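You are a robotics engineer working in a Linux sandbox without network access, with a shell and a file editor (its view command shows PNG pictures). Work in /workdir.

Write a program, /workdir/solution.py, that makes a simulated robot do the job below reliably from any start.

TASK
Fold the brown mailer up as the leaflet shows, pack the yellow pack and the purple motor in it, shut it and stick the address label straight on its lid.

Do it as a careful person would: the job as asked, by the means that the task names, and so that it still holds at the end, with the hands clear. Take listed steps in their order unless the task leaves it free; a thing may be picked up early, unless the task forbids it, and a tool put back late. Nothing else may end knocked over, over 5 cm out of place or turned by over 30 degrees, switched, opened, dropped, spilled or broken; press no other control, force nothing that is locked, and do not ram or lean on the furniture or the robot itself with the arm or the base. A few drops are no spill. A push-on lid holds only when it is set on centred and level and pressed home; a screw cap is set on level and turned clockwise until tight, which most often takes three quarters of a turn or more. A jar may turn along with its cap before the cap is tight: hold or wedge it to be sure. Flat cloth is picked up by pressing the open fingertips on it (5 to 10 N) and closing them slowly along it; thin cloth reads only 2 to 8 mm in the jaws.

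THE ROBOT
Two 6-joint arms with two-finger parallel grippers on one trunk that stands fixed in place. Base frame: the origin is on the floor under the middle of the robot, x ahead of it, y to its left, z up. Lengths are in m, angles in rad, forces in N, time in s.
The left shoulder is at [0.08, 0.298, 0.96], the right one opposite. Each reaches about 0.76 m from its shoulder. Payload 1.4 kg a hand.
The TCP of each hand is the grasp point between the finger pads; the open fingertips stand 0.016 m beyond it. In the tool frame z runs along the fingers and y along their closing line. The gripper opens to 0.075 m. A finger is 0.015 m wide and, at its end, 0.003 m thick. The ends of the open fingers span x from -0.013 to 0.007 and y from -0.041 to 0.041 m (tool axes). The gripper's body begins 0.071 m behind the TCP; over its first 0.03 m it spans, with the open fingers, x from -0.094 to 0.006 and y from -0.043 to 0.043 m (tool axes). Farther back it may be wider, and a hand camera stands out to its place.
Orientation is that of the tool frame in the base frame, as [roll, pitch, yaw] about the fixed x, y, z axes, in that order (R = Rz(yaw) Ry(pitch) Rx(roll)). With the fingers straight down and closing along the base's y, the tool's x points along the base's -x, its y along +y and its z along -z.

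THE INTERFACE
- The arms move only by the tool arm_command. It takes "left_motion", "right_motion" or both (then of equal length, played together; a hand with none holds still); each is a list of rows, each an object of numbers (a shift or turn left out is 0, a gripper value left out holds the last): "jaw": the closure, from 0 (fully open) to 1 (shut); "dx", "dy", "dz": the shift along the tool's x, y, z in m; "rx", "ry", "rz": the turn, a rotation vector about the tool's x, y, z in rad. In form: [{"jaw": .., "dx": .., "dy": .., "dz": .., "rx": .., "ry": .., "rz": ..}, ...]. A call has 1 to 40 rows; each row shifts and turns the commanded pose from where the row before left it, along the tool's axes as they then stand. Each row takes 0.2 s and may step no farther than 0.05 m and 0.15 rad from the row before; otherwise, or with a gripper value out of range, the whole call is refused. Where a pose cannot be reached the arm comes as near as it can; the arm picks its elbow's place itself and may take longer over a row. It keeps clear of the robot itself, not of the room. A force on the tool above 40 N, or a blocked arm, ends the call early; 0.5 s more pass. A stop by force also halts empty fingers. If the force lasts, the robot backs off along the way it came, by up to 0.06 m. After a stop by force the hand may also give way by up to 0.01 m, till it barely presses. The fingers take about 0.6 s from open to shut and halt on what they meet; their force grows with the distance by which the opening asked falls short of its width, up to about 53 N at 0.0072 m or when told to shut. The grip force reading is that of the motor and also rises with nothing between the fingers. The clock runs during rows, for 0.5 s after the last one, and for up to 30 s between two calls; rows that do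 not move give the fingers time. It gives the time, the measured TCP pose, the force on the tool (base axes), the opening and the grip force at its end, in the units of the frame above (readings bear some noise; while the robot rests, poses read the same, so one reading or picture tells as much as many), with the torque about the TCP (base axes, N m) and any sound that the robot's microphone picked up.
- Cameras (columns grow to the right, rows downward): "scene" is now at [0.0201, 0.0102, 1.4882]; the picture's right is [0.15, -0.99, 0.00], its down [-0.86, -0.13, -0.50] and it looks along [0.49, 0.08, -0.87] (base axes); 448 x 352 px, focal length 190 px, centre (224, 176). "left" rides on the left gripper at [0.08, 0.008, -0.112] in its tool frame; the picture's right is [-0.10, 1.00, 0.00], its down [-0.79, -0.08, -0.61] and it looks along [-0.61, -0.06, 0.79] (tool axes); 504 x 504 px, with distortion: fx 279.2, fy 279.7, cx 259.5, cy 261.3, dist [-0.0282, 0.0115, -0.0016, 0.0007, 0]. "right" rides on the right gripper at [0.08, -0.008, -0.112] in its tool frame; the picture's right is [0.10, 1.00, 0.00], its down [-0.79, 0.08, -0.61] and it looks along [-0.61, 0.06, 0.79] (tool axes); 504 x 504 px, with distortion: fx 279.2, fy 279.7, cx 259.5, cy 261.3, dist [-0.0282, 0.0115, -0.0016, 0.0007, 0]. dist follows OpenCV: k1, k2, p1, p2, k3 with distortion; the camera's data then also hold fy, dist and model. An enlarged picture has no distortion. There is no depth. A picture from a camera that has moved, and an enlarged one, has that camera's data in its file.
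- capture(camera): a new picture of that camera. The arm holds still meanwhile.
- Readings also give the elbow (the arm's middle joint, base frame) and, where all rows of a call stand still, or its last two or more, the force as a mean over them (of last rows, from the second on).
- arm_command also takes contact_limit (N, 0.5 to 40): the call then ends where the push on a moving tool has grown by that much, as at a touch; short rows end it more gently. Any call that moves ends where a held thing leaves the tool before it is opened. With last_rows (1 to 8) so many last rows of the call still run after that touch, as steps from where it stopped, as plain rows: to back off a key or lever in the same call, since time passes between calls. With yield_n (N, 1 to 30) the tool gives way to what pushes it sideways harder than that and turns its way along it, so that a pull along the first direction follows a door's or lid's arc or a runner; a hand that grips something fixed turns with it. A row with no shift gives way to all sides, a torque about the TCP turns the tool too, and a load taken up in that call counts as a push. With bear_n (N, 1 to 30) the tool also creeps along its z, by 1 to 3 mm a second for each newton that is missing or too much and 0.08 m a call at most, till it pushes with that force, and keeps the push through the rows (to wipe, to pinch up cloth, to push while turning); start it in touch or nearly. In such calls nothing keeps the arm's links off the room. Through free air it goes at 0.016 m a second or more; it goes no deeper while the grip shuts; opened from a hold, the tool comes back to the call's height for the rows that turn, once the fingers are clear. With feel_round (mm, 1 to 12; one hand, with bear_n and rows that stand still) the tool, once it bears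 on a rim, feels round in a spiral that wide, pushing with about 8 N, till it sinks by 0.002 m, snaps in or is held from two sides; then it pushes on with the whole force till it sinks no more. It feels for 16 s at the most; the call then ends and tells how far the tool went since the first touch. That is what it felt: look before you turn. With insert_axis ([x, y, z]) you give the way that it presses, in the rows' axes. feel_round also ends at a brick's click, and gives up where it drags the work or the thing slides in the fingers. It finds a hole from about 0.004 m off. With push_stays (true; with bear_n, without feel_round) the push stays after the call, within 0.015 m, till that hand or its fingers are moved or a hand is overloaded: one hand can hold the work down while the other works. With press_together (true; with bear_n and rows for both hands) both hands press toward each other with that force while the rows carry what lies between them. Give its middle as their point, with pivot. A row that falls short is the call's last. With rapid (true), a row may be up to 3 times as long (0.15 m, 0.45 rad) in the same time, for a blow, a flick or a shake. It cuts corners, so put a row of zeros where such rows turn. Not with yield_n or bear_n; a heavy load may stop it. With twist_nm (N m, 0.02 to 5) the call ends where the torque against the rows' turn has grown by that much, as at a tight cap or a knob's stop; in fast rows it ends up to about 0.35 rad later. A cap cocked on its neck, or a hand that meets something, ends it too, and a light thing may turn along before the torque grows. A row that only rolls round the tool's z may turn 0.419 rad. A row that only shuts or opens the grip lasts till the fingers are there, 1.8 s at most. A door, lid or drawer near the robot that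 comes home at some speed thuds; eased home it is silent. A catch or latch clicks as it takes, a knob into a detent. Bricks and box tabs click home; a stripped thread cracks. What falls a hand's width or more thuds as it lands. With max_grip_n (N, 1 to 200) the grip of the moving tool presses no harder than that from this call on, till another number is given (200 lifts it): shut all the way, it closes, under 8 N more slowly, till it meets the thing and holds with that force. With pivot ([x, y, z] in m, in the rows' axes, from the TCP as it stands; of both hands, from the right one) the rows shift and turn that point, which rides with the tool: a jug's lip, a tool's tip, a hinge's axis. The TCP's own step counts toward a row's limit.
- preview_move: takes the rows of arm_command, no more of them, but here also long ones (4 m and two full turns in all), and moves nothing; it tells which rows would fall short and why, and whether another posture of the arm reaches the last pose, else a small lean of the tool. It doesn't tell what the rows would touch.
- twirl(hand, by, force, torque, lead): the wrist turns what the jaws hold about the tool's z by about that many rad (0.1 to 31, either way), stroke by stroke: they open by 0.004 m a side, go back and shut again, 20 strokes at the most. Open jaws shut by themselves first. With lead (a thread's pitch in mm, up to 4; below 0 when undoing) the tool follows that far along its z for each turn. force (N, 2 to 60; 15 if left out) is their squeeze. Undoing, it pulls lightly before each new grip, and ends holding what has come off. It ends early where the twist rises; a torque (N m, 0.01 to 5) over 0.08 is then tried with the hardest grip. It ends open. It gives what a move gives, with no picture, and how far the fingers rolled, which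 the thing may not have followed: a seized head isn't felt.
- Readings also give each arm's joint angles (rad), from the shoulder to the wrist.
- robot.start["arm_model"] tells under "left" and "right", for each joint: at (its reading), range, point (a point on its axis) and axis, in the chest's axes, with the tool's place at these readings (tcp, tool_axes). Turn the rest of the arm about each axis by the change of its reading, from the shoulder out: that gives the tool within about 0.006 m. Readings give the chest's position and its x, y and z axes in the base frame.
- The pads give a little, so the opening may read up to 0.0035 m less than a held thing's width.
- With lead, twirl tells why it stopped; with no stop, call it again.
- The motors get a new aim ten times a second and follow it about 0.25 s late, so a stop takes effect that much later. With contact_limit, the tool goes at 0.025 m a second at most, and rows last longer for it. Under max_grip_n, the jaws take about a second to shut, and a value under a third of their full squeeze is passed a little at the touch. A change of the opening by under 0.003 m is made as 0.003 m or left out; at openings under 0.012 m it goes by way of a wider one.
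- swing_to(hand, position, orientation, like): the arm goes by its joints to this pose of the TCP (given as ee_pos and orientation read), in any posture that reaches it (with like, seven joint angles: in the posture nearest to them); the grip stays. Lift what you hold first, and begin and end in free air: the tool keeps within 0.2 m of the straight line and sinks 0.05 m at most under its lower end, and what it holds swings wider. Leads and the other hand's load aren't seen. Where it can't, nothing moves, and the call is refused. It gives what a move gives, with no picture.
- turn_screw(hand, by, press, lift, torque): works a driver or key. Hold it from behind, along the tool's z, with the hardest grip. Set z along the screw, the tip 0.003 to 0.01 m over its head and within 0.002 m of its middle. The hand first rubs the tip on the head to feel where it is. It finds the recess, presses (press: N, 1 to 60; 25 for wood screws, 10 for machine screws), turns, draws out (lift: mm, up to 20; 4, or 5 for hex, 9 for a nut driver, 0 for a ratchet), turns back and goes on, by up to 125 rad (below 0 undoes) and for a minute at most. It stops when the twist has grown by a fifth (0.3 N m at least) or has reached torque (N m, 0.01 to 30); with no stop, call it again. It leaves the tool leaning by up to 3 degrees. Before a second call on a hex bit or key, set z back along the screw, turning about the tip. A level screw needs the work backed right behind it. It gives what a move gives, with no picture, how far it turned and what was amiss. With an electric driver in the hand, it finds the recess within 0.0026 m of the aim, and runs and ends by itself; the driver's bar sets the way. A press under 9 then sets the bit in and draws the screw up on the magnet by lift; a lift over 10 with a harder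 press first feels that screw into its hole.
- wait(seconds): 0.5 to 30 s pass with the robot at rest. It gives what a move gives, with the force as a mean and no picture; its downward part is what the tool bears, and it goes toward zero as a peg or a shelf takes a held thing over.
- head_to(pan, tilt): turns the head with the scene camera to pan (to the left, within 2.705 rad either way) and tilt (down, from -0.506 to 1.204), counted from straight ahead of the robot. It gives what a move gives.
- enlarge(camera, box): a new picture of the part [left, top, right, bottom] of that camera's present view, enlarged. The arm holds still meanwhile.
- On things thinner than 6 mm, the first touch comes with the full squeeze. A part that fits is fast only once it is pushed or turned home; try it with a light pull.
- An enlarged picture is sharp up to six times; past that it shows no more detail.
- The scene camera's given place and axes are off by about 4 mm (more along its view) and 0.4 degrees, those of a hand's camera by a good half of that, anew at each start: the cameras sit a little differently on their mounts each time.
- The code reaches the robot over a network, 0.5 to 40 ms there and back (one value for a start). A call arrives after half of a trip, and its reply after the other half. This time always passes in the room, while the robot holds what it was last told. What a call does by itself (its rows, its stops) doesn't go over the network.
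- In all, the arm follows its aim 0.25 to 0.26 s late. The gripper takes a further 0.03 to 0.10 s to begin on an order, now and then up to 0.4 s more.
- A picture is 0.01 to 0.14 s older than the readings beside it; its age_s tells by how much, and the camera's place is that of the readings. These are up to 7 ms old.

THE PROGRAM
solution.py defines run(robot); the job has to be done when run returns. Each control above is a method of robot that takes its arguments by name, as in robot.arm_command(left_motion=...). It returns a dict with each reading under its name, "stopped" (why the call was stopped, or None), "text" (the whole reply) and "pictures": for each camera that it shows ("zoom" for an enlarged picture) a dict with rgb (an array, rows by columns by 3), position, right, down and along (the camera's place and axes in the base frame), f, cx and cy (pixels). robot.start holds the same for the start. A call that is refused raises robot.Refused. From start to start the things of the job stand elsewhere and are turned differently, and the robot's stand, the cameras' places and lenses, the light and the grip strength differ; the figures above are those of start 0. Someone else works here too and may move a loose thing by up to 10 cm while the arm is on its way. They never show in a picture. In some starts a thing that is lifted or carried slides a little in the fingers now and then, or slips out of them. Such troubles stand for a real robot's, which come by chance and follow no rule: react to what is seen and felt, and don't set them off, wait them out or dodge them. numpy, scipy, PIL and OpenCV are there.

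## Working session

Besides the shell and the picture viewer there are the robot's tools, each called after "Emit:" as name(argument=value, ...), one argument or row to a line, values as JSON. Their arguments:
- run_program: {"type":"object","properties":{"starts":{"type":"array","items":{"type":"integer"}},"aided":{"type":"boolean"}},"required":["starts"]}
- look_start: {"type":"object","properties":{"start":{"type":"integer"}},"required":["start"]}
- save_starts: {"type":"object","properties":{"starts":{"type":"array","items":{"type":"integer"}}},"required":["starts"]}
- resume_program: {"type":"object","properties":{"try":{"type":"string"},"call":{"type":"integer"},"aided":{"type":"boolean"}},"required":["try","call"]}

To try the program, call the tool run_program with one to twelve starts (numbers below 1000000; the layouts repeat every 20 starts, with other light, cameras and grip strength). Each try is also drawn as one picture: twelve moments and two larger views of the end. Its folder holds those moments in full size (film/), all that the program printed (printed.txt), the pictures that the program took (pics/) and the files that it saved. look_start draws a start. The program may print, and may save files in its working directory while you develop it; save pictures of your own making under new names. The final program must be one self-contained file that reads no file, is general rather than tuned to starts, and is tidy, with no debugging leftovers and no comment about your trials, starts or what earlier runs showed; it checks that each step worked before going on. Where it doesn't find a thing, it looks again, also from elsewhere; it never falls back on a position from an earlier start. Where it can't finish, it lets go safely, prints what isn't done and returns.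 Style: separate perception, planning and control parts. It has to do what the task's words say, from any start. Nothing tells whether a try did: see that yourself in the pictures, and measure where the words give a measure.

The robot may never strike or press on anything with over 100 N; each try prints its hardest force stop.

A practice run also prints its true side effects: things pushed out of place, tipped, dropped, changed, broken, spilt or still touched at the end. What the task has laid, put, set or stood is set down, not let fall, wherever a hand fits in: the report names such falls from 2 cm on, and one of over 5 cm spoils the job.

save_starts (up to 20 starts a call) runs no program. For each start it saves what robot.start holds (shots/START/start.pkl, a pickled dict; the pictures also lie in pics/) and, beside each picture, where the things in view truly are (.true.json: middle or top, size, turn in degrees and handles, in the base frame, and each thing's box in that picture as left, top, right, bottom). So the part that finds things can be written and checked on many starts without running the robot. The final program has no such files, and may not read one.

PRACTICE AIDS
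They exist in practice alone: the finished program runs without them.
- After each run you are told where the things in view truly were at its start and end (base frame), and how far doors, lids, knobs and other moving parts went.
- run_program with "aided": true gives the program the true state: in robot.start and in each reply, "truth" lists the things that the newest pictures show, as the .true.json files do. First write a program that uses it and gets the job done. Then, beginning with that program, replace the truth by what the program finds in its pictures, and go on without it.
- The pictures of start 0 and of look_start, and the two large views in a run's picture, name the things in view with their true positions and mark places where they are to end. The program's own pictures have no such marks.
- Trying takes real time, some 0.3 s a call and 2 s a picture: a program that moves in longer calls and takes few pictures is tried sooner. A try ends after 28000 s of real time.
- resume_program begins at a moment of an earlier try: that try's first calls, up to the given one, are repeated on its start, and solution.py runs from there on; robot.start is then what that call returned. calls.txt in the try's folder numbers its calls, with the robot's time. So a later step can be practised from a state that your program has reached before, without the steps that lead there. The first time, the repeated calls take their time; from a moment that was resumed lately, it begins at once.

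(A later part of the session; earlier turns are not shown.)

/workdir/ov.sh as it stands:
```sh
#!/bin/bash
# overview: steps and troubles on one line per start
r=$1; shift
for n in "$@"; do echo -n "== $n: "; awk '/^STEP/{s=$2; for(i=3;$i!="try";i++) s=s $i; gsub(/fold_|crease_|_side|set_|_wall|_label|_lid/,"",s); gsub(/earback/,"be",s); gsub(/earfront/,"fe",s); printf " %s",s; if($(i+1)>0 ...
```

Emit:
run_program(
  starts=[21,23,25,26,27,28,29,30,31,33,37,39],
  aided=true,
)

```text
start 21: the program ran to its end; ended at 1259 s after 538 calls; force stops 0; side effects: none; picture: runs/079_start21/film.png
truly, at the start (base frame, m): brown mailer middle [0.465, -0.06, 0.75], turned -90.0 degrees; yellow pack middle [0.567, 0.15, 0.762], turned 59.0 degrees; brown mailer inside top [0.469, -0.06, 0.752], turned -90.0 degrees; purple motor middle [0.603, 0.314, 0.767], turned 2.0 degrees; address label middle [0.468, -0.375, 0.824], turned -90.0 degrees; brown mailer right front ear middle [0.383, -0.162, 0.75], turned to -0.0 degrees (shut 90.0, open 0.0); brown mailer front wall middle [0.381, -0.06, 0.75], turned to 0.0 degrees (shut 90.0, open 0.0); brown mailer right outer wall middle [0.465, -0.176, 0.75], turned to 0.0 degrees (shut 90.0, open 0.0); brown mailer right wall top middle [0.465, -0.212, 0.75], turned to -0.0 degrees (shut 90.0, open 0.0); brown mailer right inner wall middle [0.465, -0.247, 0.75], turned to -0.0 degrees (shut 90.0, open 0.0); brown mailer left front ear middle [0.382, 0.043, 0.75], turned to -0.0 degrees (shut 90.0, open 0.0); brown mailer right back ear middle [0.548, -0.162, 0.75], turned to 0.0 degrees (shut 90.0, open 0.0); parcel board middle [0.54, -0.06, 0.744], turned -90.0 degrees; brown mailer left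 outer wall middle [0.465, 0.056, 0.75], turned to -0.0 degrees (shut 90.0, open 0.0); brown mailer back wall middle [0.549, -0.06, 0.75], turned to -0.0 degrees (shut 90.0, open 0.0); label feeder middle [0.511, -0.375, 0.786], turned -90.0 degrees
truly, at the end (base frame, m): purple motor middle [0.45, 0.062, 0.77], turned 6.0 degrees; address label middle [0.462, 0.03, 0.815], turned -84.0 degrees; label feeder middle [0.511, -0.375, 0.786], turned -90.0 degrees
truly, parts that move: brown mailer right front ear turns from 90 (shut) to 0 (open) degrees: -0 at the start, -11 to 165.2 on the way, 89.4 at the end; brown mailer front wall turns from 90 (shut) to 0 (open) degrees: 0 at the start, -0.5 to 140.3 on the way, 89.2 at the end; brown mailer right outer wall turns from 90 (shut) to 0 (open) degrees: 0 at the start, 0 to 90.4 on the way, 89.6 at the end; brown mailer right wall top turns from 90 (shut) to 0 (open) degrees: -0 at the start, -0 to 98.2 on the way, 89.7 at the end; brown mailer right inner wall turns from 90 (shut) to 0 (open) degrees: -0 at the start, -0 to 111.6 on the way, 89.7 at the end; brown mailer left front ear turns from 90 (shut) to 0 (open) degrees: -0 at the start, -11 to 163.9 on the way, 89.4 at the end; brown mailer right back ear turns from 90 (shut) to 0 (open) degrees: 0 at the start, -41 to 152.4 on the way, 89.5 at the end; brown mailer left outer wall turns from 90 (shut) to 0 (open) degrees: -0 at the start, -0 to 90.4 on the way, 89.6 at the end
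DONE ('smooth_label', ())

start 23: the program ran to its end; ended at 1257 s after 521 calls; force stops 0; side effects: none; picture: runs/079_start23/film.png
truly, at the start (base frame, m): brown mailer middle [0.415, -0.01, 0.75], turned -90.0 degrees; yellow pack middle [0.58, 0.354, 0.762], turned -41.0 degrees; brown mailer inside top [0.419, -0.01, 0.752], turned -90.0 degrees; purple motor middle [0.569, 0.187, 0.767], turned 68.0 degrees; address label middle [0.418, -0.325, 0.824], turned -90.0 degrees; brown mailer right front ear middle [0.332, -0.113, 0.75], turned to -0.0 degrees (shut 90.0, open 0.0); brown mailer front wall middle [0.331, -0.01, 0.75], turned to 0.0 degrees (shut 90.0, open 0.0); brown mailer right outer wall middle [0.415, -0.126, 0.75], turned to 0.0 degrees (shut 90.0, open 0.0); brown mailer right wall top middle [0.415, -0.162, 0.75], turned to -0.0 degrees (shut 90.0, open 0.0); brown mailer right inner wall middle [0.415, -0.197, 0.75], turned to -0.0 degrees (shut 90.0, open 0.0); brown mailer right back ear middle [0.498, -0.113, 0.75], turned to 0.0 degrees (shut 90.0, open 0.0); brown mailer left front ear middle [0.332, 0.093, 0.75], turned to -0.0 degrees (shut 90.0, open 0.0); parcel board middle [0.49, -0.01, 0.744], turned -90.0 degrees; brown mailer back wall middle [0.499, -0.01, 0.75], turned to -0.0 degrees (shut 90.0, open 0.0); brown mailer left outer wall middle [0.415, 0.106, 0.75], turned to -0.0 degrees (shut 90.0, open 0.0); brown mailer left inner wall middle [0.415, 0.177, 0.75], turned to -0.0 degrees (shut 90.0, open 0.0)
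truly, at the end (base frame, m): purple motor middle [0.459, 0.028, 0.77], turned 5.0 degrees; address label middle [0.47, -0.01, 0.815], turned -87.0 degrees; label feeder middle [0.461, -0.325, 0.786], turned -90.0 degrees; model lighthouse middle [0.59, -0.76, 0.866], turned -90.0 degrees; teal platter middle [0.59, -0.76, 0.814], turned -90.0 degrees
truly, parts that move: brown mailer right front ear turns from 90 (shut) to 0 (open) degrees: -0 at the start, -9.3 to 154.9 on the way, 89.4 at the end; brown mailer front wall turns from 90 (shut) to 0 (open) degrees: 0 at the start, -0.4 to 139.4 on the way, 89.2 at the end; brown mailer right outer wall turns from 90 (shut) to 0 (open) degrees: 0 at the start, 0 to 90.4 on the way, 89.6 at the end; brown mailer right wall top turns from 90 (shut) to 0 (open) degrees: -0 at the start, -0 to 98.1 on the way, 89.9 at the end; brown mailer right inner wall turns from 90 (shut) to 0 (open) degrees: -0 at the start, -0 to 110 on the way, 89.4 at the end; brown mailer right back ear turns from 90 (shut) to 0 (open) degrees: 0 at the start, -27.8 to 152.9 on the way, 89.5 at the end; brown mailer left front ear turns from 90 (shut) to 0 (open) degrees: -0 at the start, -9.3 to 162.2 on the way, 89.4 at the end; brown mailer back wall turns from 90 (shut) to 0 (open) degrees: -0 at the start, -0 to 148.1 on the way, 91.2 at the end
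DONE ('smooth_label', ())

start 25: the program ran to its end; ended at 260 s after 131 calls; force stops 0; side effects: none; picture: runs/079_start25/film.png
truly, at the start (base frame, m): brown mailer middle [0.429, 0.019, 0.75], turned -107.0 degrees; yellow pack middle [0.436, 0.324, 0.762], turned 61.0 degrees; brown mailer inside top [0.433, 0.018, 0.752], turned -107.0 degrees; purple motor middle [0.647, 0.181, 0.767], turned -150.0 degrees; address label middle [0.461, -0.306, 0.824], turned -90.0 degrees; brown mailer right front ear middle [0.321, -0.055, 0.75], turned to -0.0 degrees (shut 90.0, open 0.0); brown mailer right wall top middle [0.386, -0.126, 0.75], turned to -0.0 degrees (shut 90.0, open 0.0); brown mailer right outer wall middle [0.396, -0.092, 0.75], turned to 0.0 degrees (shut 90.0, open 0.0); brown mailer right inner wall middle [0.376, -0.16, 0.75], turned to -0.0 degrees (shut 90.0, open 0.0); brown mailer left front ear middle [0.38, 0.141, 0.75], turned to -0.0 degrees (shut 90.0, open 0.0); brown mailer front wall middle [0.349, 0.043, 0.75], turned to 0.0 degrees (shut 90.0, open 0.0); brown mailer right back ear middle [0.479, -0.103, 0.75], turned to 0.0 degrees (shut 90.0, open 0.0); brown mailer left outer wall middle [0.462, 0.13, 0.75], turned to -0.0 degrees (shut 90.0, open 0.0); brown mailer left wall top middle [0.473, 0.165, 0.75], turned to -0.0 degrees (shut 90.0, open 0.0); brown mailer left inner wall middle [0.483, 0.198, 0.75], turned to -0.0 degrees (shut 90.0, open 0.0); brown mailer back wall middle [0.51, -0.005, 0.75], turned to -0.0 degrees (shut 90.0, open 0.0)
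truly, at the end (base frame, m): brown mailer middle [0.429, 0.019, 0.751], turned -107.0 degrees; yellow pack middle [0.436, 0.324, 0.762], turned 61.0 degrees; brown mailer inside top [0.433, 0.018, 0.752], turned -107.0 degrees; purple motor middle [0.647, 0.181, 0.767], turned -150.0 degrees; address label middle [0.461, -0.306, 0.824], turned -90.0 degrees; label feeder middle [0.504, -0.305, 0.786], turned -90.0 degrees; brown mailer right inner wall middle [0.376, -0.16, 0.751], turned to -0.0 degrees (shut 90.0, open 0.0); brown mailer right wall top middle [0.386, -0.126, 0.751], turned to -0.0 degrees (shut 90.0, open 0.0)
truly, parts that move: brown mailer right front ear turns from 90 (shut) to 0 (open) degrees: -0 at the start, -0 to -0 on the way, 0 at the end; brown mailer right wall top turns from 90 (shut) to 0 (open) degrees: -0 at the start, -0 to -0 on the way, -0 at the end; brown mailer right outer wall turns from 90 (shut) to 0 (open) degrees: 0 at the start, 0 to 0 on the way, -0 at the end; brown mailer right inner wall turns from 90 (shut) to 0 (open) degrees: -0 at the start, -0 to -0 on the way, -0 at the end; brown mailer left front ear turns from 90 (shut) to 0 (open) degrees: -0 at the start, -0 to -0 on the way, -0 at the end; brown mailer front wall turns from 90 (shut) to 0 (open) degrees: 0 at the start, -0.2 to 0.1 on the way, -0.2 at the end; brown mailer right back ear turns from 90 (shut) to 0 (open) degrees: 0 at the start, 0 to 0 on the way, 0 at the end; brown mailer left outer wall turns from 90 (shut) to 0 (open) degrees: -0 at the start, -0 to -0 on the way, 0 at the end
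STOP ('begin', ())

start 26: the program ran to its end; ended at 1130 s after 454 calls; force stops 0; side effects: none; picture: runs/079_start26/film.png
truly, at the start (base frame, m): brown mailer middle [0.463, 0.009, 0.75], turned -90.0 degrees; yellow pack middle [0.546, 0.196, 0.762], turned 177.0 degrees; brown mailer inside top [0.467, 0.009, 0.752], turned -90.0 degrees; purple motor middle [0.432, 0.369, 0.767], turned 90.0 degrees; address label middle [0.467, -0.306, 0.824], turned -90.0 degrees; brown mailer left front ear middle [0.38, 0.111, 0.75], turned to -0.0 degrees (shut 90.0, open 0.0); brown mailer left inner wall middle [0.463, 0.196, 0.75], turned to -0.0 degrees (shut 90.0, open 0.0); brown mailer left wall top middle [0.463, 0.161, 0.75], turned to -0.0 degrees (shut 90.0, open 0.0); brown mailer left outer wall middle [0.463, 0.125, 0.75], turned to -0.0 degrees (shut 90.0, open 0.0); brown mailer right front ear middle [0.381, -0.094, 0.75], turned to -0.0 degrees (shut 90.0, open 0.0); brown mailer front wall middle [0.38, 0.009, 0.75], turned to 0.0 degrees (shut 90.0, open 0.0); brown mailer left back ear middle [0.546, 0.112, 0.75], turned to 0.0 degrees (shut 90.0, open 0.0); brown mailer right outer wall middle [0.463, -0.107, 0.75], turned to 0.0 degrees (shut 90.0, open 0.0); brown mailer right wall top middle [0.464, -0.143, 0.75], turned to -0.0 degrees (shut 90.0, open 0.0); brown mailer right inner wall middle [0.464, -0.178, 0.75], turned to -0.0 degrees (shut 90.0, open 0.0); parcel board middle [0.538, 0.009, 0.744], turned -90.0 degrees
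truly, at the end (base frame, m): brown mailer middle [0.445, -0.004, 0.75], turned -97.0 degrees; purple motor middle [0.449, 0.018, 0.77], turned 173.0 degrees; address label middle [0.447, -0.014, 0.815], turned -96.0 degrees; label feeder middle [0.51, -0.306, 0.786], turned -90.0 degrees
truly, parts that move: brown mailer left front ear turns from 90 (shut) to 0 (open) degrees: -0 at the start, -18.5 to 161.4 on the way, 89.4 at the end; brown mailer left inner wall turns from 90 (shut) to 0 (open) degrees: -0 at the start, -0 to 110.5 on the way, 89 at the end; brown mailer left wall top turns from 90 (shut) to 0 (open) degrees: -0 at the start, -0.3 to 97.4 on the way, 90.4 at the end; brown mailer left outer wall turns from 90 (shut) to 0 (open) degrees: -0 at the start, -0 to 90.4 on the way, 89.6 at the end; brown mailer right front ear turns from 90 (shut) to 0 (open) degrees: -0 at the start, -18.5 to 165.7 on the way, 89.4 at the end; brown mailer front wall turns from 90 (shut) to 0 (open) degrees: 0 at the start, -0.4 to 143.1 on the way, 89.2 at the end; brown mailer left back ear turns from 90 (shut) to 0 (open) degrees: 0 at the start, -13.2 to 155.8 on the way, 89.5 at the end; brown mailer right outer wall turns from 90 (shut) to 0 (open) degrees: 0 at the start, -0.1 to 89.9 on the way, 89.6 at the end
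DONE ('smooth_label', ())

start 27: the program ran to its end; ended at 815 s after 282 calls; force stops 2, the hardest at 45 N; side effects: none; picture: runs/079_start27/film.png
truly, at the start (base frame, m): brown mailer middle [0.466, 0.07, 0.75], turned -90.0 degrees; yellow pack middle [0.629, 0.262, 0.762], turned 38.0 degrees; brown mailer inside top [0.47, 0.07, 0.752], turned -90.0 degrees; purple motor middle [0.402, 0.332, 0.767], turned -21.0 degrees; address label middle [0.469, -0.245, 0.824], turned -90.0 degrees; brown mailer left front ear middle [0.384, 0.173, 0.75], turned to -0.0 degrees (shut 90.0, open 0.0); brown mailer right front ear middle [0.384, -0.032, 0.75], turned to -0.0 degrees (shut 90.0, open 0.0); brown mailer left wall top middle [0.466, 0.222, 0.75], turned to -0.0 degrees (shut 90.0, open 0.0); brown mailer left inner wall middle [0.466, 0.257, 0.75], turned to -0.0 degrees (shut 90.0, open 0.0); brown mailer left outer wall middle [0.466, 0.186, 0.75], turned to -0.0 degrees (shut 90.0, open 0.0); brown mailer front wall middle [0.383, 0.07, 0.75], turned to 0.0 degrees (shut 90.0, open 0.0); brown mailer right outer wall middle [0.466, -0.046, 0.75], turned to 0.0 degrees (shut 90.0, open 0.0); brown mailer right wall top middle [0.466, -0.082, 0.75], turned to -0.0 degrees (shut 90.0, open 0.0); brown mailer right inner wall middle [0.466, -0.117, 0.75], turned to -0.0 degrees (shut 90.0, open 0.0); brown mailer left back ear middle [0.549, 0.173, 0.75], turned to 0.0 degrees (shut 90.0, open 0.0); parcel board middle [0.541, 0.07, 0.744], turned -90.0 degrees
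truly, at the end (base frame, m): brown mailer middle [0.501, 0.098, 0.75], turned -99.0 degrees; yellow pack middle [0.629, 0.262, 0.762], turned 38.0 degrees; brown mailer inside top [0.504, 0.097, 0.752], turned -99.0 degrees; purple motor middle [0.401, 0.332, 0.767], turned -21.0 degrees; address label middle [0.469, -0.245, 0.824], turned -90.0 degrees; label feeder middle [0.512, -0.245, 0.786], turned -90.0 degrees; model lighthouse middle [0.64, -0.66, 0.866], turned -90.0 degrees; brown mailer left inner wall middle [0.531, 0.282, 0.751], turned to 0.2 degrees (shut 90.0, open 0.0); teal platter middle [0.64, -0.66, 0.814], turned -90.0 degrees; new white coupler middle [0.64, -0.66, 0.794], turned -90.0 degrees
truly, parts that move: brown mailer left front ear turns from 90 (shut) to 0 (open) degrees: -0 at the start, -11.3 to 165.3 on the way, 92.4 at the end; brown mailer right front ear turns from 90 (shut) to 0 (open) degrees: -0 at the start, -11.3 to 156.9 on the way, 87.8 at the end; brown mailer left wall top turns from 90 (shut) to 0 (open) degrees: -0 at the start, -0.3 to 0.2 on the way, -0.3 at the end; brown mailer left inner wall turns from 90 (shut) to 0 (open) degrees: -0 at the start, -0.2 to 0.3 on the way, 0.2 at the end; brown mailer left outer wall turns from 90 (shut) to 0 (open) degrees: -0 at the start, -0.3 to 0.5 on the way, 0.2 at the end; brown mailer front wall turns from 90 (shut) to 0 (open) degrees: 0 at the start, -0.5 to 140.4 on the way, 81.8 at the end; brown mailer right outer wall turns from 90 (shut) to 0 (open) degrees: 0 at the start, 0 to 0.8 on the way, 0.2 at the end; brown mailer right wall top turns from 90 (shut) to 0 (open) degrees: -0 at the start, -0 to 0.2 on the way, 0.2 at the end
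STOP ('set_back_wall', (87,))

start 28: the program ran to its end; ended at 1327 s after 563 calls; force stops 0; side effects: none; picture: runs/079_start28/film.png
truly, at the start (base frame, m): brown mailer middle [0.413, 0.027, 0.75], turned -89.0 degrees; yellow pack middle [0.518, 0.387, 0.762], turned -144.0 degrees; brown mailer inside top [0.417, 0.027, 0.752], turned -89.0 degrees; purple motor middle [0.363, 0.379, 0.767], turned 159.0 degrees; address label middle [0.42, -0.287, 0.824], turned -89.0 degrees; label feeder middle [0.463, -0.287, 0.786], turned -89.0 degrees; brown mailer right inner wall middle [0.415, -0.159, 0.75], turned to -0.0 degrees (shut 90.0, open 0.0); brown mailer right wall top middle [0.415, -0.124, 0.75], turned to -0.0 degrees (shut 90.0, open 0.0); brown mailer right front ear middle [0.332, -0.076, 0.75], turned to -0.0 degrees (shut 90.0, open 0.0); brown mailer left inner wall middle [0.411, 0.214, 0.75], turned to -0.0 degrees (shut 90.0, open 0.0); brown mailer right outer wall middle [0.414, -0.089, 0.75], turned to 0.0 degrees (shut 90.0, open 0.0); brown mailer left wall top middle [0.411, 0.179, 0.75], turned to -0.0 degrees (shut 90.0, open 0.0); model lighthouse middle [0.59, -0.71, 0.866], turned -90.0 degrees; brown mailer left front ear middle [0.329, 0.129, 0.75], turned to -0.0 degrees (shut 90.0, open 0.0); teal platter middle [0.59, -0.71, 0.814], turned -90.0 degrees
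truly, at the end (base frame, m): brown mailer middle [0.446, 0.014, 0.75], turned -83.0 degrees; purple motor middle [0.444, 0.036, 0.77], turned -172.0 degrees; address label middle [0.448, 0.005, 0.815], turned -83.0 degrees; label feeder middle [0.463, -0.287, 0.786], turned -89.0 degrees; model lighthouse middle [0.59, -0.71, 0.866], turned -90.0 degrees; teal platter middle [0.59, -0.71, 0.814], turned -90.0 degrees
truly, parts that move: brown mailer right inner wall turns from 90 (shut) to 0 (open) degrees: -0 at the start, -0 to 111.2 on the way, 89.8 at the end; brown mailer right wall top turns from 90 (shut) to 0 (open) degrees: -0 at the start, -0 to 98.2 on the way, 89.6 at the end; brown mailer right front ear turns from 90 (shut) to 0 (open) degrees: -0 at the start, -9.3 to 161.1 on the way, 89.5 at the end; brown mailer left inner wall turns from 90 (shut) to 0 (open) degrees: -0 at the start, -0.1 to 110.7 on the way, 88.7 at the end; brown mailer right outer wall turns from 90 (shut) to 0 (open) degrees: 0 at the start, 0 to 90.4 on the way, 89.6 at the end; brown mailer left wall top turns from 90 (shut) to 0 (open) degrees: -0 at the start, -0 to 96.6 on the way, 90.7 at the end; brown mailer left front ear turns from 90 (shut) to 0 (open) degrees: -0 at the start, -9.3 to 162.2 on the way, 89.5 at the end; brown mailer left back ear turns from 90 (shut) to 0 (open) degrees: 0 at the start, -32.7 to 158.5 on the way, 89.5 at the end
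DONE ('smooth_label', ())

start 29: the program ran to its end; ended at 1403 s after 566 calls; force stops 0; side effects: none; picture: runs/079_start29/film.png
truly, at the start (base frame, m): brown mailer middle [0.363, 0.134, 0.75], turned -89.0 degrees; yellow pack middle [0.534, 0.344, 0.762], turned -34.0 degrees; brown mailer inside top [0.367, 0.134, 0.752], turned -89.0 degrees; purple motor middle [0.433, 0.469, 0.767], turned 104.0 degrees; address label middle [0.368, -0.181, 0.824], turned -89.0 degrees; brown mailer right front ear middle [0.281, 0.03, 0.75], turned to -0.0 degrees (shut 90.0, open 0.0); brown mailer left front ear middle [0.279, 0.235, 0.75], turned to -0.0 degrees (shut 90.0, open 0.0); brown mailer right outer wall middle [0.364, 0.018, 0.75], turned to 0.0 degrees (shut 90.0, open 0.0); brown mailer right wall top middle [0.364, -0.018, 0.75], turned to -0.0 degrees (shut 90.0, open 0.0); brown mailer left wall top middle [0.361, 0.285, 0.75], turned to -0.0 degrees (shut 90.0, open 0.0); brown mailer left inner wall middle [0.361, 0.32, 0.75], turned to -0.0 degrees (shut 90.0, open 0.0); brown mailer front wall middle [0.279, 0.133, 0.75], turned to 0.0 degrees (shut 90.0, open 0.0); brown mailer left outer wall middle [0.362, 0.25, 0.75], turned to -0.0 degrees (shut 90.0, open 0.0); brown mailer right inner wall middle [0.364, -0.053, 0.75], turned to -0.0 degrees (shut 90.0, open 0.0); brown mailer right back ear middle [0.446, 0.032, 0.75], turned to 0.0 degrees (shut 90.0, open 0.0); brown mailer left back ear middle [0.444, 0.237, 0.75], turned to 0.0 degrees (shut 90.0, open 0.0)
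truly, at the end (base frame, m): purple motor middle [0.414, 0.117, 0.77], turned -1.0 degrees; address label middle [0.422, 0.084, 0.815], turned -90.0 degrees; model lighthouse middle [0.54, -0.61, 0.866], turned -90.0 degrees; teal platter middle [0.54, -0.61, 0.814], turned -90.0 degrees; label feeder middle [0.411, -0.181, 0.786], turned -90.0 degrees; brown mailer left wall top middle [0.42, 0.173, 0.815], turned to 91.1 degrees (shut 90.0, open 0.0)
truly, parts that move: brown mailer right front ear turns from 90 (shut) to 0 (open) degrees: -0 at the start, -8.8 to 165.2 on the way, 89.4 at the end; brown mailer left front ear turns from 90 (shut) to 0 (open) degrees: -0 at the start, -8.8 to 165.3 on the way, 89.4 at the end; brown mailer right outer wall turns from 90 (shut) to 0 (open) degrees: 0 at the start, 0 to 90.4 on the way, 89.6 at the end; brown mailer right wall top turns from 90 (shut) to 0 (open) degrees: -0 at the start, -0 to 98 on the way, 89.9 at the end; brown mailer left wall top turns from 90 (shut) to 0 (open) degrees: -0 at the start, -0.3 to 98.1 on the way, 91.1 at the end; brown mailer left inner wall turns from 90 (shut) to 0 (open) degrees: -0 at the start, -0 to 110.4 on the way, 88.3 at the end; brown mailer front wall turns from 90 (shut) to 0 (open) degrees: 0 at the start, -0.3 to 139.2 on the way, 89.2 at the end; brown mailer left outer wall turns from 90 (shut) to 0 (open) degrees: -0 at the start, -0.9 to 90.4 on the way, 89.6 at the end
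DONE ('smooth_label', ())

start 30: the program ran to its end; ended at 1240 s after 532 calls; force stops 0; side effects: none; picture: runs/079_start30/film.png
truly, at the start (base frame, m): brown mailer middle [0.478, 0.103, 0.75], turned -151.0 degrees; yellow pack middle [0.351, 0.312, 0.762], turned 62.0 degrees; brown mailer inside top [0.48, 0.1, 0.752], turned -151.0 degrees; purple motor middle [0.451, 0.385, 0.767], turned 141.0 degrees; address label middle [0.412, -0.273, 0.824], turned -90.0 degrees; brown mailer right inner wall middle [0.314, 0.014, 0.75], turned to -0.0 degrees (shut 90.0, open 0.0); brown mailer right wall top middle [0.345, 0.03, 0.75], turned to -0.0 degrees (shut 90.0, open 0.0); brown mailer right outer wall middle [0.377, 0.048, 0.75], turned to 0.0 degrees (shut 90.0, open 0.0); brown mailer right back ear middle [0.428, -0.018, 0.75], turned to 0.0 degrees (shut 90.0, open 0.0); brown mailer right lid wing middle [0.474, -0.088, 0.75], turned to 0.0 degrees (shut 90.0, open 0.0); brown mailer right front ear middle [0.349, 0.126, 0.75], turned to -0.0 degrees (shut 90.0, open 0.0); brown mailer front wall middle [0.438, 0.177, 0.75], turned to 0.0 degrees (shut 90.0, open 0.0); parcel board middle [0.483, 0.042, 0.744], turned -90.0 degrees; label feeder middle [0.455, -0.273, 0.786], turned -90.0 degrees; brown mailer back wall middle [0.519, 0.029, 0.75], turned to -0.0 degrees (shut 90.0, open 0.0); brown mailer lid middle [0.558, -0.043, 0.75], turned to -0.0 degrees (shut 90.0, open 0.0)
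truly, at the end (base frame, m): brown mailer middle [0.464, 0.025, 0.75], turned -128.0 degrees; purple motor middle [0.481, 0.04, 0.77], turned 142.0 degrees; address label middle [0.257, -0.45, 0.907], turned 97.0 degrees; label feeder middle [0.455, -0.273, 0.786], turned -90.0 degrees; model lighthouse middle [0.59, -0.71, 0.866], turned -90.0 degrees; teal platter middle [0.59, -0.71, 0.814], turned -90.0 degrees
truly, parts that move: brown mailer right inner wall turns from 90 (shut) to 0 (open) degrees: -0 at the start, -0 to 109.2 on the way, 89.2 at the end; brown mailer right wall top turns from 90 (shut) to 0 (open) degrees: -0 at the start, -0 to 98.2 on the way, 90.2 at the end; brown mailer right outer wall turns from 90 (shut) to 0 (open) degrees: 0 at the start, 0 to 90.4 on the way, 89.6 at the end; brown mailer right back ear turns from 90 (shut) to 0 (open) degrees: 0 at the start, -27.8 to 154 on the way, 89.5 at the end; brown mailer right lid wing turns from 90 (shut) to 0 (open) degrees: 0 at the start, 0 to 165.3 on the way, 98.2 at the end; brown mailer right front ear turns from 90 (shut) to 0 (open) degrees: -0 at the start, -11.9 to 155.7 on the way, 89.4 at the end; brown mailer front wall turns from 90 (shut) to 0 (open) degrees: 0 at the start, -0.6 to 140.7 on the way, 89.2 at the end; brown mailer back wall turns from 90 (shut) to 0 (open) degrees: -0 at the start, -0.2 to 148.1 on the way, 91.1 at the end
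STOP ('stick_label', ())

start 31: the program ran to its end; ended at 1125 s after 477 calls; force stops 0; side effects: none; picture: runs/079_start31/film.png
truly, at the start (base frame, m): brown mailer middle [0.462, 0.04, 0.75], turned -84.0 degrees; yellow pack middle [0.586, 0.347, 0.762], turned -10.0 degrees; brown mailer inside top [0.466, 0.04, 0.752], turned -84.0 degrees; purple motor middle [0.441, 0.371, 0.767], turned 5.0 degrees; address label middle [0.456, -0.301, 0.824], turned -90.0 degrees; brown mailer right front ear middle [0.391, -0.071, 0.75], turned to -0.0 degrees (shut 90.0, open 0.0); brown mailer front wall middle [0.379, 0.031, 0.75], turned to 0.0 degrees (shut 90.0, open 0.0); brown mailer right outer wall middle [0.474, -0.076, 0.75], turned to 0.0 degrees (shut 90.0, open 0.0); brown mailer left front ear middle [0.369, 0.133, 0.75], turned to -0.0 degrees (shut 90.0, open 0.0); brown mailer right wall top middle [0.478, -0.111, 0.75], turned to -0.0 degrees (shut 90.0, open 0.0); brown mailer right inner wall middle [0.482, -0.146, 0.75], turned to -0.0 degrees (shut 90.0, open 0.0); parcel board middle [0.528, 0.014, 0.744], turned -90.0 degrees; brown mailer left outer wall middle [0.45, 0.155, 0.75], turned to -0.0 degrees (shut 90.0, open 0.0); brown mailer right back ear middle [0.555, -0.054, 0.75], turned to 0.0 degrees (shut 90.0, open 0.0); brown mailer back wall middle [0.546, 0.049, 0.75], turned to -0.0 degrees (shut 90.0, open 0.0); brown mailer left wall top middle [0.446, 0.191, 0.75], turned to -0.0 degrees (shut 90.0, open 0.0)
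truly, at the end (base frame, m): purple motor middle [0.393, -0.007, 0.77], turned 1.0 degrees; address label middle [0.402, -0.04, 0.815], turned -92.0 degrees; label feeder middle [0.499, -0.302, 0.786], turned -90.0 degrees; brown mailer right wall top middle [0.391, -0.11, 0.816], turned to 89.7 degrees (shut 90.0, open 0.0); brown mailer right outer wall middle [0.391, -0.114, 0.783], turned to 89.6 degrees (shut 90.0, open 0.0); brown mailer right inner wall middle [0.391, -0.106, 0.784], turned to 89.7 degrees (shut 90.0, open 0.0)
truly, parts that move: brown mailer right front ear turns from 90 (shut) to 0 (open) degrees: -0 at the start, -19 to 163.7 on the way, 89.4 at the end; brown mailer front wall turns from 90 (shut) to 0 (open) degrees: 0 at the start, -0.6 to 143.3 on the way, 89.2 at the end; brown mailer right outer wall turns from 90 (shut) to 0 (open) degrees: 0 at the start, 0 to 90.3 on the way, 89.6 at the end; brown mailer left front ear turns from 90 (shut) to 0 (open) degrees: -0 at the start, -19 to 164.2 on the way, 89.5 at the end; brown mailer right wall top turns from 90 (shut) to 0 (open) degrees: -0 at the start, -0.2 to 98.2 on the way, 89.7 at the end; brown mailer right inner wall turns from 90 (shut) to 0 (open) degrees: -0 at the start, -0 to 109.9 on the way, 89.7 at the end; brown mailer left outer wall turns from 90 (shut) to 0 (open) degrees: -0 at the start, -0.6 to 90.4 on the way, 89.6 at the end; brown mailer right back ear turns from 90 (shut) to 0 (open) degrees: 0 at the start, -44.4 to 151.3 on the way, 89.5 at the end
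DONE ('smooth_label', ())

start 33: the program ran to its end; ended at 1370 s after 598 calls; force stops 0; side effects: none; picture: runs/079_start33/film.png
truly, at the start (base frame, m): brown mailer middle [0.415, 0.14, 0.75], turned -90.0 degrees; yellow pack middle [0.622, 0.441, 0.762], turned 162.0 degrees; brown mailer inside top [0.419, 0.14, 0.752], turned -90.0 degrees; purple motor middle [0.524, 0.321, 0.767], turned -21.0 degrees; address label middle [0.418, -0.175, 0.824], turned -90.0 degrees; brown mailer right front ear middle [0.332, 0.038, 0.75], turned to -0.0 degrees (shut 90.0, open 0.0); brown mailer right wall top middle [0.415, -0.012, 0.75], turned to -0.0 degrees (shut 90.0, open 0.0); brown mailer right inner wall middle [0.415, -0.047, 0.75], turned to -0.0 degrees (shut 90.0, open 0.0); brown mailer right outer wall middle [0.415, 0.024, 0.75], turned to 0.0 degrees (shut 90.0, open 0.0); brown mailer left front ear middle [0.332, 0.243, 0.75], turned to -0.0 degrees (shut 90.0, open 0.0); brown mailer front wall middle [0.331, 0.14, 0.75], turned to 0.0 degrees (shut 90.0, open 0.0); brown mailer left wall top middle [0.415, 0.292, 0.75], turned to -0.0 degrees (shut 90.0, open 0.0); brown mailer left inner wall middle [0.415, 0.327, 0.75], turned to -0.0 degrees (shut 90.0, open 0.0); brown mailer left outer wall middle [0.415, 0.256, 0.75], turned to -0.0 degrees (shut 90.0, open 0.0); label feeder middle [0.461, -0.175, 0.786], turned -90.0 degrees; brown mailer right back ear middle [0.498, 0.038, 0.75], turned to 0.0 degrees (shut 90.0, open 0.0)
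truly, at the end (base frame, m): brown mailer middle [0.423, 0.097, 0.75], turned -90.0 degrees; purple motor middle [0.416, 0.119, 0.77], turned 2.0 degrees; address label middle [0.424, 0.084, 0.815], turned -89.0 degrees; model lighthouse middle [0.59, -0.61, 0.866], turned -90.0 degrees; teal platter middle [0.59, -0.61, 0.814], turned -90.0 degrees; label feeder middle [0.461, -0.175, 0.786], turned -90.0 degrees; brown mailer left wall top middle [0.423, 0.177, 0.815], turned to 91.3 degrees (shut 90.0, open 0.0); brown mailer left outer wall middle [0.423, 0.18, 0.783], turned to 89.6 degrees (shut 90.0, open 0.0)
truly, parts that move: brown mailer right front ear turns from 90 (shut) to 0 (open) degrees: -0 at the start, -9.8 to 161.7 on the way, 89.4 at the end; brown mailer right wall top turns from 90 (shut) to 0 (open) degrees: -0 at the start, -0 to 98.2 on the way, 89.7 at the end; brown mailer right inner wall turns from 90 (shut) to 0 (open) degrees: -0 at the start, -0 to 111.7 on the way, 89.7 at the end; brown mailer right outer wall turns from 90 (shut) to 0 (open) degrees: 0 at the start, 0 to 90.4 on the way, 89.6 at the end; brown mailer left front ear turns from 90 (shut) to 0 (open) degrees: -0 at the start, -9.8 to 165.9 on the way, 89.4 at the end; brown mailer front wall turns from 90 (shut) to 0 (open) degrees: 0 at the start, -0.7 to 139.8 on the way, 89.2 at the end; brown mailer left wall top turns from 90 (shut) to 0 (open) degrees: -0 at the start, -0 to 98.2 on the way, 91.3 at the end; brown mailer left inner wall turns from 90 (shut) to 0 (open) degrees: -0 at the start, -0 to 109.7 on the way, 88.1 at the end
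DONE ('smooth_label', ())

start 37: the program ran to its end; ended at 1365 s after 568 calls; force stops 0; side effects: none; picture: runs/079_start37/film.png
truly, at the start (base frame, m): brown mailer middle [0.519, -0.087, 0.75], turned 32.0 degrees; yellow pack middle [0.679, 0.183, 0.762], turned -111.0 degrees; brown mailer inside top [0.517, -0.083, 0.752], turned 32.0 degrees; purple motor middle [0.427, 0.308, 0.767], turned 130.0 degrees; address label middle [0.468, -0.375, 0.824], turned -90.0 degrees; brown mailer left inner wall middle [0.361, -0.186, 0.75], turned to -0.0 degrees (shut 90.0, open 0.0); brown mailer tuck flap middle [0.389, 0.121, 0.75], turned to -0.0 degrees (shut 90.0, open 0.0); brown mailer left wall top middle [0.39, -0.168, 0.75], turned to -0.0 degrees (shut 90.0, open 0.0); brown mailer left lid wing middle [0.35, 0.003, 0.75], turned to 0.0 degrees (shut 90.0, open 0.0); brown mailer left back ear middle [0.388, -0.071, 0.75], turned to 0.0 degrees (shut 90.0, open 0.0); brown mailer left outer wall middle [0.421, -0.148, 0.75], turned to -0.0 degrees (shut 90.0, open 0.0); brown mailer lid middle [0.431, 0.054, 0.75], turned to -0.0 degrees (shut 90.0, open 0.0); brown mailer left front ear middle [0.476, -0.211, 0.75], turned to -0.0 degrees (shut 90.0, open 0.0); brown mailer back wall middle [0.474, -0.016, 0.75], turned to -0.0 degrees (shut 90.0, open 0.0); brown mailer right lid wing middle [0.512, 0.105, 0.75], turned to 0.0 degrees (shut 90.0, open 0.0); parcel board middle [0.54, -0.06, 0.744], turned -90.0 degrees
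truly, at the end (base frame, m): purple motor middle [0.465, -0.029, 0.77], turned 114.0 degrees; address label middle [0.468, -0.375, 0.824], turned -90.0 degrees; label feeder middle [0.511, -0.375, 0.786], turned -90.0 degrees; brown mailer right wall top middle [0.373, -0.073, 0.815], turned to 92.2 degrees (shut 90.0, open 0.0); brown mailer right outer wall middle [0.37, -0.075, 0.783], turned to 89.6 degrees (shut 90.0, open 0.0)
truly, parts that move: brown mailer left inner wall turns from 90 (shut) to 0 (open) degrees: -0 at the start, -0.1 to 110.9 on the way, 88.8 at the end; brown mailer tuck flap turns from 90 (shut) to 0 (open) degrees: -0 at the start, -2.7 to 91.1 on the way, 88.1 at the end; brown mailer left wall top turns from 90 (shut) to 0 (open) degrees: -0 at the start, -0 to 97.9 on the way, 90.6 at the end; brown mailer left lid wing turns from 90 (shut) to 0 (open) degrees: 0 at the start, -0.5 to 166.1 on the way, 98.7 at the end; brown mailer left back ear turns from 90 (shut) to 0 (open) degrees: 0 at the start, -33.5 to 155.7 on the way, 89.4 at the end; brown mailer left outer wall turns from 90 (shut) to 0 (open) degrees: -0 at the start, -4.3 to 90.4 on the way, 89.6 at the end; brown mailer lid turns from 90 (shut) to 0 (open) degrees: -0 at the start, -7.7 to 91.5 on the way, 91.5 at the end; brown mailer left front ear turns from 90 (shut) to 0 (open) degrees: -0 at the start, -21.6 to 161.4 on the way, 89.4 at the end
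STOP ('stick_label', ())

start 39: the program ran to its end; ended at 1316 s after 560 calls; force stops 0; side effects: post label is still touched; picture: runs/079_start39/film.png
truly, at the start (base frame, m): brown mailer middle [0.402, -0.1, 0.75], turned -69.0 degrees; yellow pack middle [0.479, 0.215, 0.762], turned 52.0 degrees; brown mailer inside top [0.406, -0.098, 0.752], turned -69.0 degrees; purple motor middle [0.346, 0.281, 0.767], turned 150.0 degrees; address label middle [0.414, -0.394, 0.824], turned -89.0 degrees; brown mailer front wall middle [0.324, -0.13, 0.75], turned to 0.0 degrees (shut 90.0, open 0.0); brown mailer right front ear middle [0.362, -0.225, 0.75], turned to -0.0 degrees (shut 90.0, open 0.0); brown mailer left inner wall middle [0.334, 0.074, 0.75], turned to -0.0 degrees (shut 90.0, open 0.0); brown mailer left wall top middle [0.347, 0.042, 0.75], turned to -0.0 degrees (shut 90.0, open 0.0); brown mailer left front ear middle [0.288, -0.034, 0.75], turned to -0.0 degrees (shut 90.0, open 0.0); brown mailer left outer wall middle [0.36, 0.008, 0.75], turned to -0.0 degrees (shut 90.0, open 0.0); brown mailer right outer wall middle [0.444, -0.208, 0.75], turned to 0.0 degrees (shut 90.0, open 0.0); brown mailer right wall top middle [0.457, -0.241, 0.75], turned to -0.0 degrees (shut 90.0, open 0.0); brown mailer left back ear middle [0.442, 0.026, 0.75], turned to 0.0 degrees (shut 90.0, open 0.0); brown mailer right inner wall middle [0.47, -0.274, 0.75], turned to -0.0 degrees (shut 90.0, open 0.0); brown mailer back wall middle [0.48, -0.069, 0.75], turned to -0.0 degrees (shut 90.0, open 0.0)
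truly, at the end (base frame, m): brown mailer middle [0.451, -0.014, 0.75], turned -97.0 degrees; purple motor middle [0.456, 0.005, 0.77], turned 172.0 degrees; address label middle [0.265, -0.528, 0.91], turned 90.0 degrees; label feeder middle [0.457, -0.393, 0.786], turned -89.0 degrees; brown mailer right wall top middle [0.441, -0.094, 0.816], turned to 90.0 degrees (shut 90.0, open 0.0)
truly, parts that move: brown mailer front wall turns from 90 (shut) to 0 (open) degrees: 0 at the start, -0.6 to 140.2 on the way, 89.2 at the end; brown mailer right front ear turns from 90 (shut) to 0 (open) degrees: -0 at the start, -10.9 to 164.1 on the way, 89.4 at the end; brown mailer left inner wall turns from 90 (shut) to 0 (open) degrees: -0 at the start, -0 to 111.2 on the way, 89.6 at the end; brown mailer left wall top turns from 90 (shut) to 0 (open) degrees: -0 at the start, -0.7 to 98.1 on the way, 89.7 at the end; brown mailer left front ear turns from 90 (shut) to 0 (open) degrees: -0 at the start, -10.9 to 156.2 on the way, 89.4 at the end; brown mailer left outer wall turns from 90 (shut) to 0 (open) degrees: -0 at the start, -0 to 90.3 on the way, 89.6 at the end; brown mailer right outer wall turns from 90 (shut) to 0 (open) degrees: 0 at the start, 0 to 90.3 on the way, 89.6 at the end; brown mailer right wall top turns from 90 (shut) to 0 (open) degrees: -0 at the start, -0 to 98.2 on the way, 90 at the end
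STOP ('stick_label', ())
```

```bash
cd /workdir; ./ov.sh 079 21 23 25 26 27 28 29 30 31 33 37 39
```

```text
== 21:  begin front back back68 beL~ beL back68#1@145 beL#1@157 beR back68#2@181 beR#1@193 feL feR back87 rollL seatL rollR~ rollR seatL#1@305 seatR rollR#1@323[a pose is out of reach] seatL seatR packpack~ packpack packmotor wingL wingR tuck~ tuck shut stick smooth => DONE ('smooth_label', ()) t=1257 cpu=382
== 23:  begin front back back68 beL~ beL back68#1@145 beL#1@157 beR~ beR back68#2@195 beR#1@207 feL feR back87 rollL seatL rollR~ rollR seatL seatR packpack~ packpack packmotor wingL wingR tuck~ tuck shut stick smooth => DONE ('smooth_label', ()) t=1255 cpu=406
== 25:  begin[the jaws missed the front wall] begin#1@85[the jaws missed the front wall] begin#2@108[the jaws missed the front wall] begin#3@131 => STOP ('begin', ()) t=253 cpu=72
== 26:  begin front back back68 beL~ beL back68#1@145 beL#1@157 beR feL feR back87 rollL~ rollL seatL rollR seatL seatR packpack packmotor wingL wingR tuck~ tuck shut stick smooth => DONE ('smooth_label', ()) t=1128 cpu=372
== 27:  begin front back back#1@107[the mailer has been moved] back#1@118 back68 beL beR~ beR[stopped in row 4 (right hand): the for] beR#1@190[stopped in row 5 (right hand): the for] beR#2@210 feL feR back87 back87#1@258 back87#2@270 back87#3@282 => STOP ('set_back_wall', (87,)) t=812 cpu=335
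== 28:  begin[a pose is out of reach] begin#1@83[a pose is out of reach] begin#2@100 front back back68 beL back68#1@169 beL#1@181 beR~ beR feL feR back87 rollL~ rollL seatL rollR~ rollR seatL#1@345 seatR rollR#1@363~ rollR#1@377 seatL seatR packpack packmotor wingL wingR tuck~ tuck shut stick smooth => DONE ('smooth_label', ()) t=1325 cpu=429
== 29:  begin front back back68 beL~ beL back68#1@145 beL#1@157 beR~ beR feL feR back87 rollL[the jaws missed the front wall] rollL#1@245[the jaws missed the front wall] rollL#2@259~ rollL#2@273 seatL beR#1@306 rollR~ rollR seatL#1@354 seatR rollR#1@372 seatL seatR packpack~ packpack packmotor wingL wingR tuck shut stick smooth => DONE ('smooth_label', ()) t=1402 cpu=490
== 30:  begin[the jaws missed the front wall] begin#1@85 front back~ back back68 beL~ beL beR~ beR beR#1@208 feL feR back87 rollL seatL rollR~ rollR seatL#1@322 seatR packpack~ packpack packmotor wingL wingR wingR#1@424 tuck~ tuck shut stick[the right hand cannot reach] stick#1@492[the feeder is not in sight] stick#2@512[the feeder is not in sight] stick#3@532 => STOP ('stick_label', ()) t=1238 cpu=433
== 31:  begin front back back68 beL beL#1@131 beR~ beR feL feR back87 rollL~ rollL seatL rollR seatL seatR packpack~ packpack packmotor wingL wingR tuck~ tuck shut~ shut stick smooth => DONE ('smooth_label', ()) t=1124 cpu=357
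== 33:  begin front back back68 beL~ beL beR~ beR feL feR back87 rollL~ rollL seatL rollR~ rollR seatL#1@290 seatR~ seatR rollR#1@322~ rollR#1@336 seatL seatR packpack~ packpack packpack#1@413[the pack has been moved] packpack#1@428[the pack has been moved] packpack#1@443[the pack has been moved] packpack#2@458[the pack has been moved] packpack#2@473[the pack has been moved] packmotor wingL wingR tuck shut stick smooth => DONE ('smooth_label', ()) t=1369 cpu=448
== 37:  begin front back[no room to fold the back wall] back#1@99~ back#1@113 back68 beL back68#1@151 beR~ beL#1@177 beR feL feR back87 rollL~ rollL seatL rollR~ rollR seatL#1@325 seatR rollR#1@343 seatL seatR packpack~ packpack packpack#1@417 packmotor wingL wingR wingR#1@487 tuck~ tuck shut~ shut stick[no room to stick the label on] stick#1@554[no room to stick the label on] stick#2@561[no room to stick the label on] stick#3@568 => STOP ('stick_label', ()) t=1363 cpu=503
== 39:  begin front back back68 beL back68#1@131 beL#1@143 beR~ beR feL feR back87 rollL~ rollL seatL rollR~ rollR seatL seatR packpack~ packpack packpack#1@372 packmotor wingL wingR wingR#1@442~ wingR#1@456 tuck~ tuck shut stick[the right hand cannot reach] stick#1@520[the feeder is not in sight] stick#2@540[the feeder is not in sight] stick#3@560 => STOP ('stick_label', ()) t=1315 cpu=433
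```

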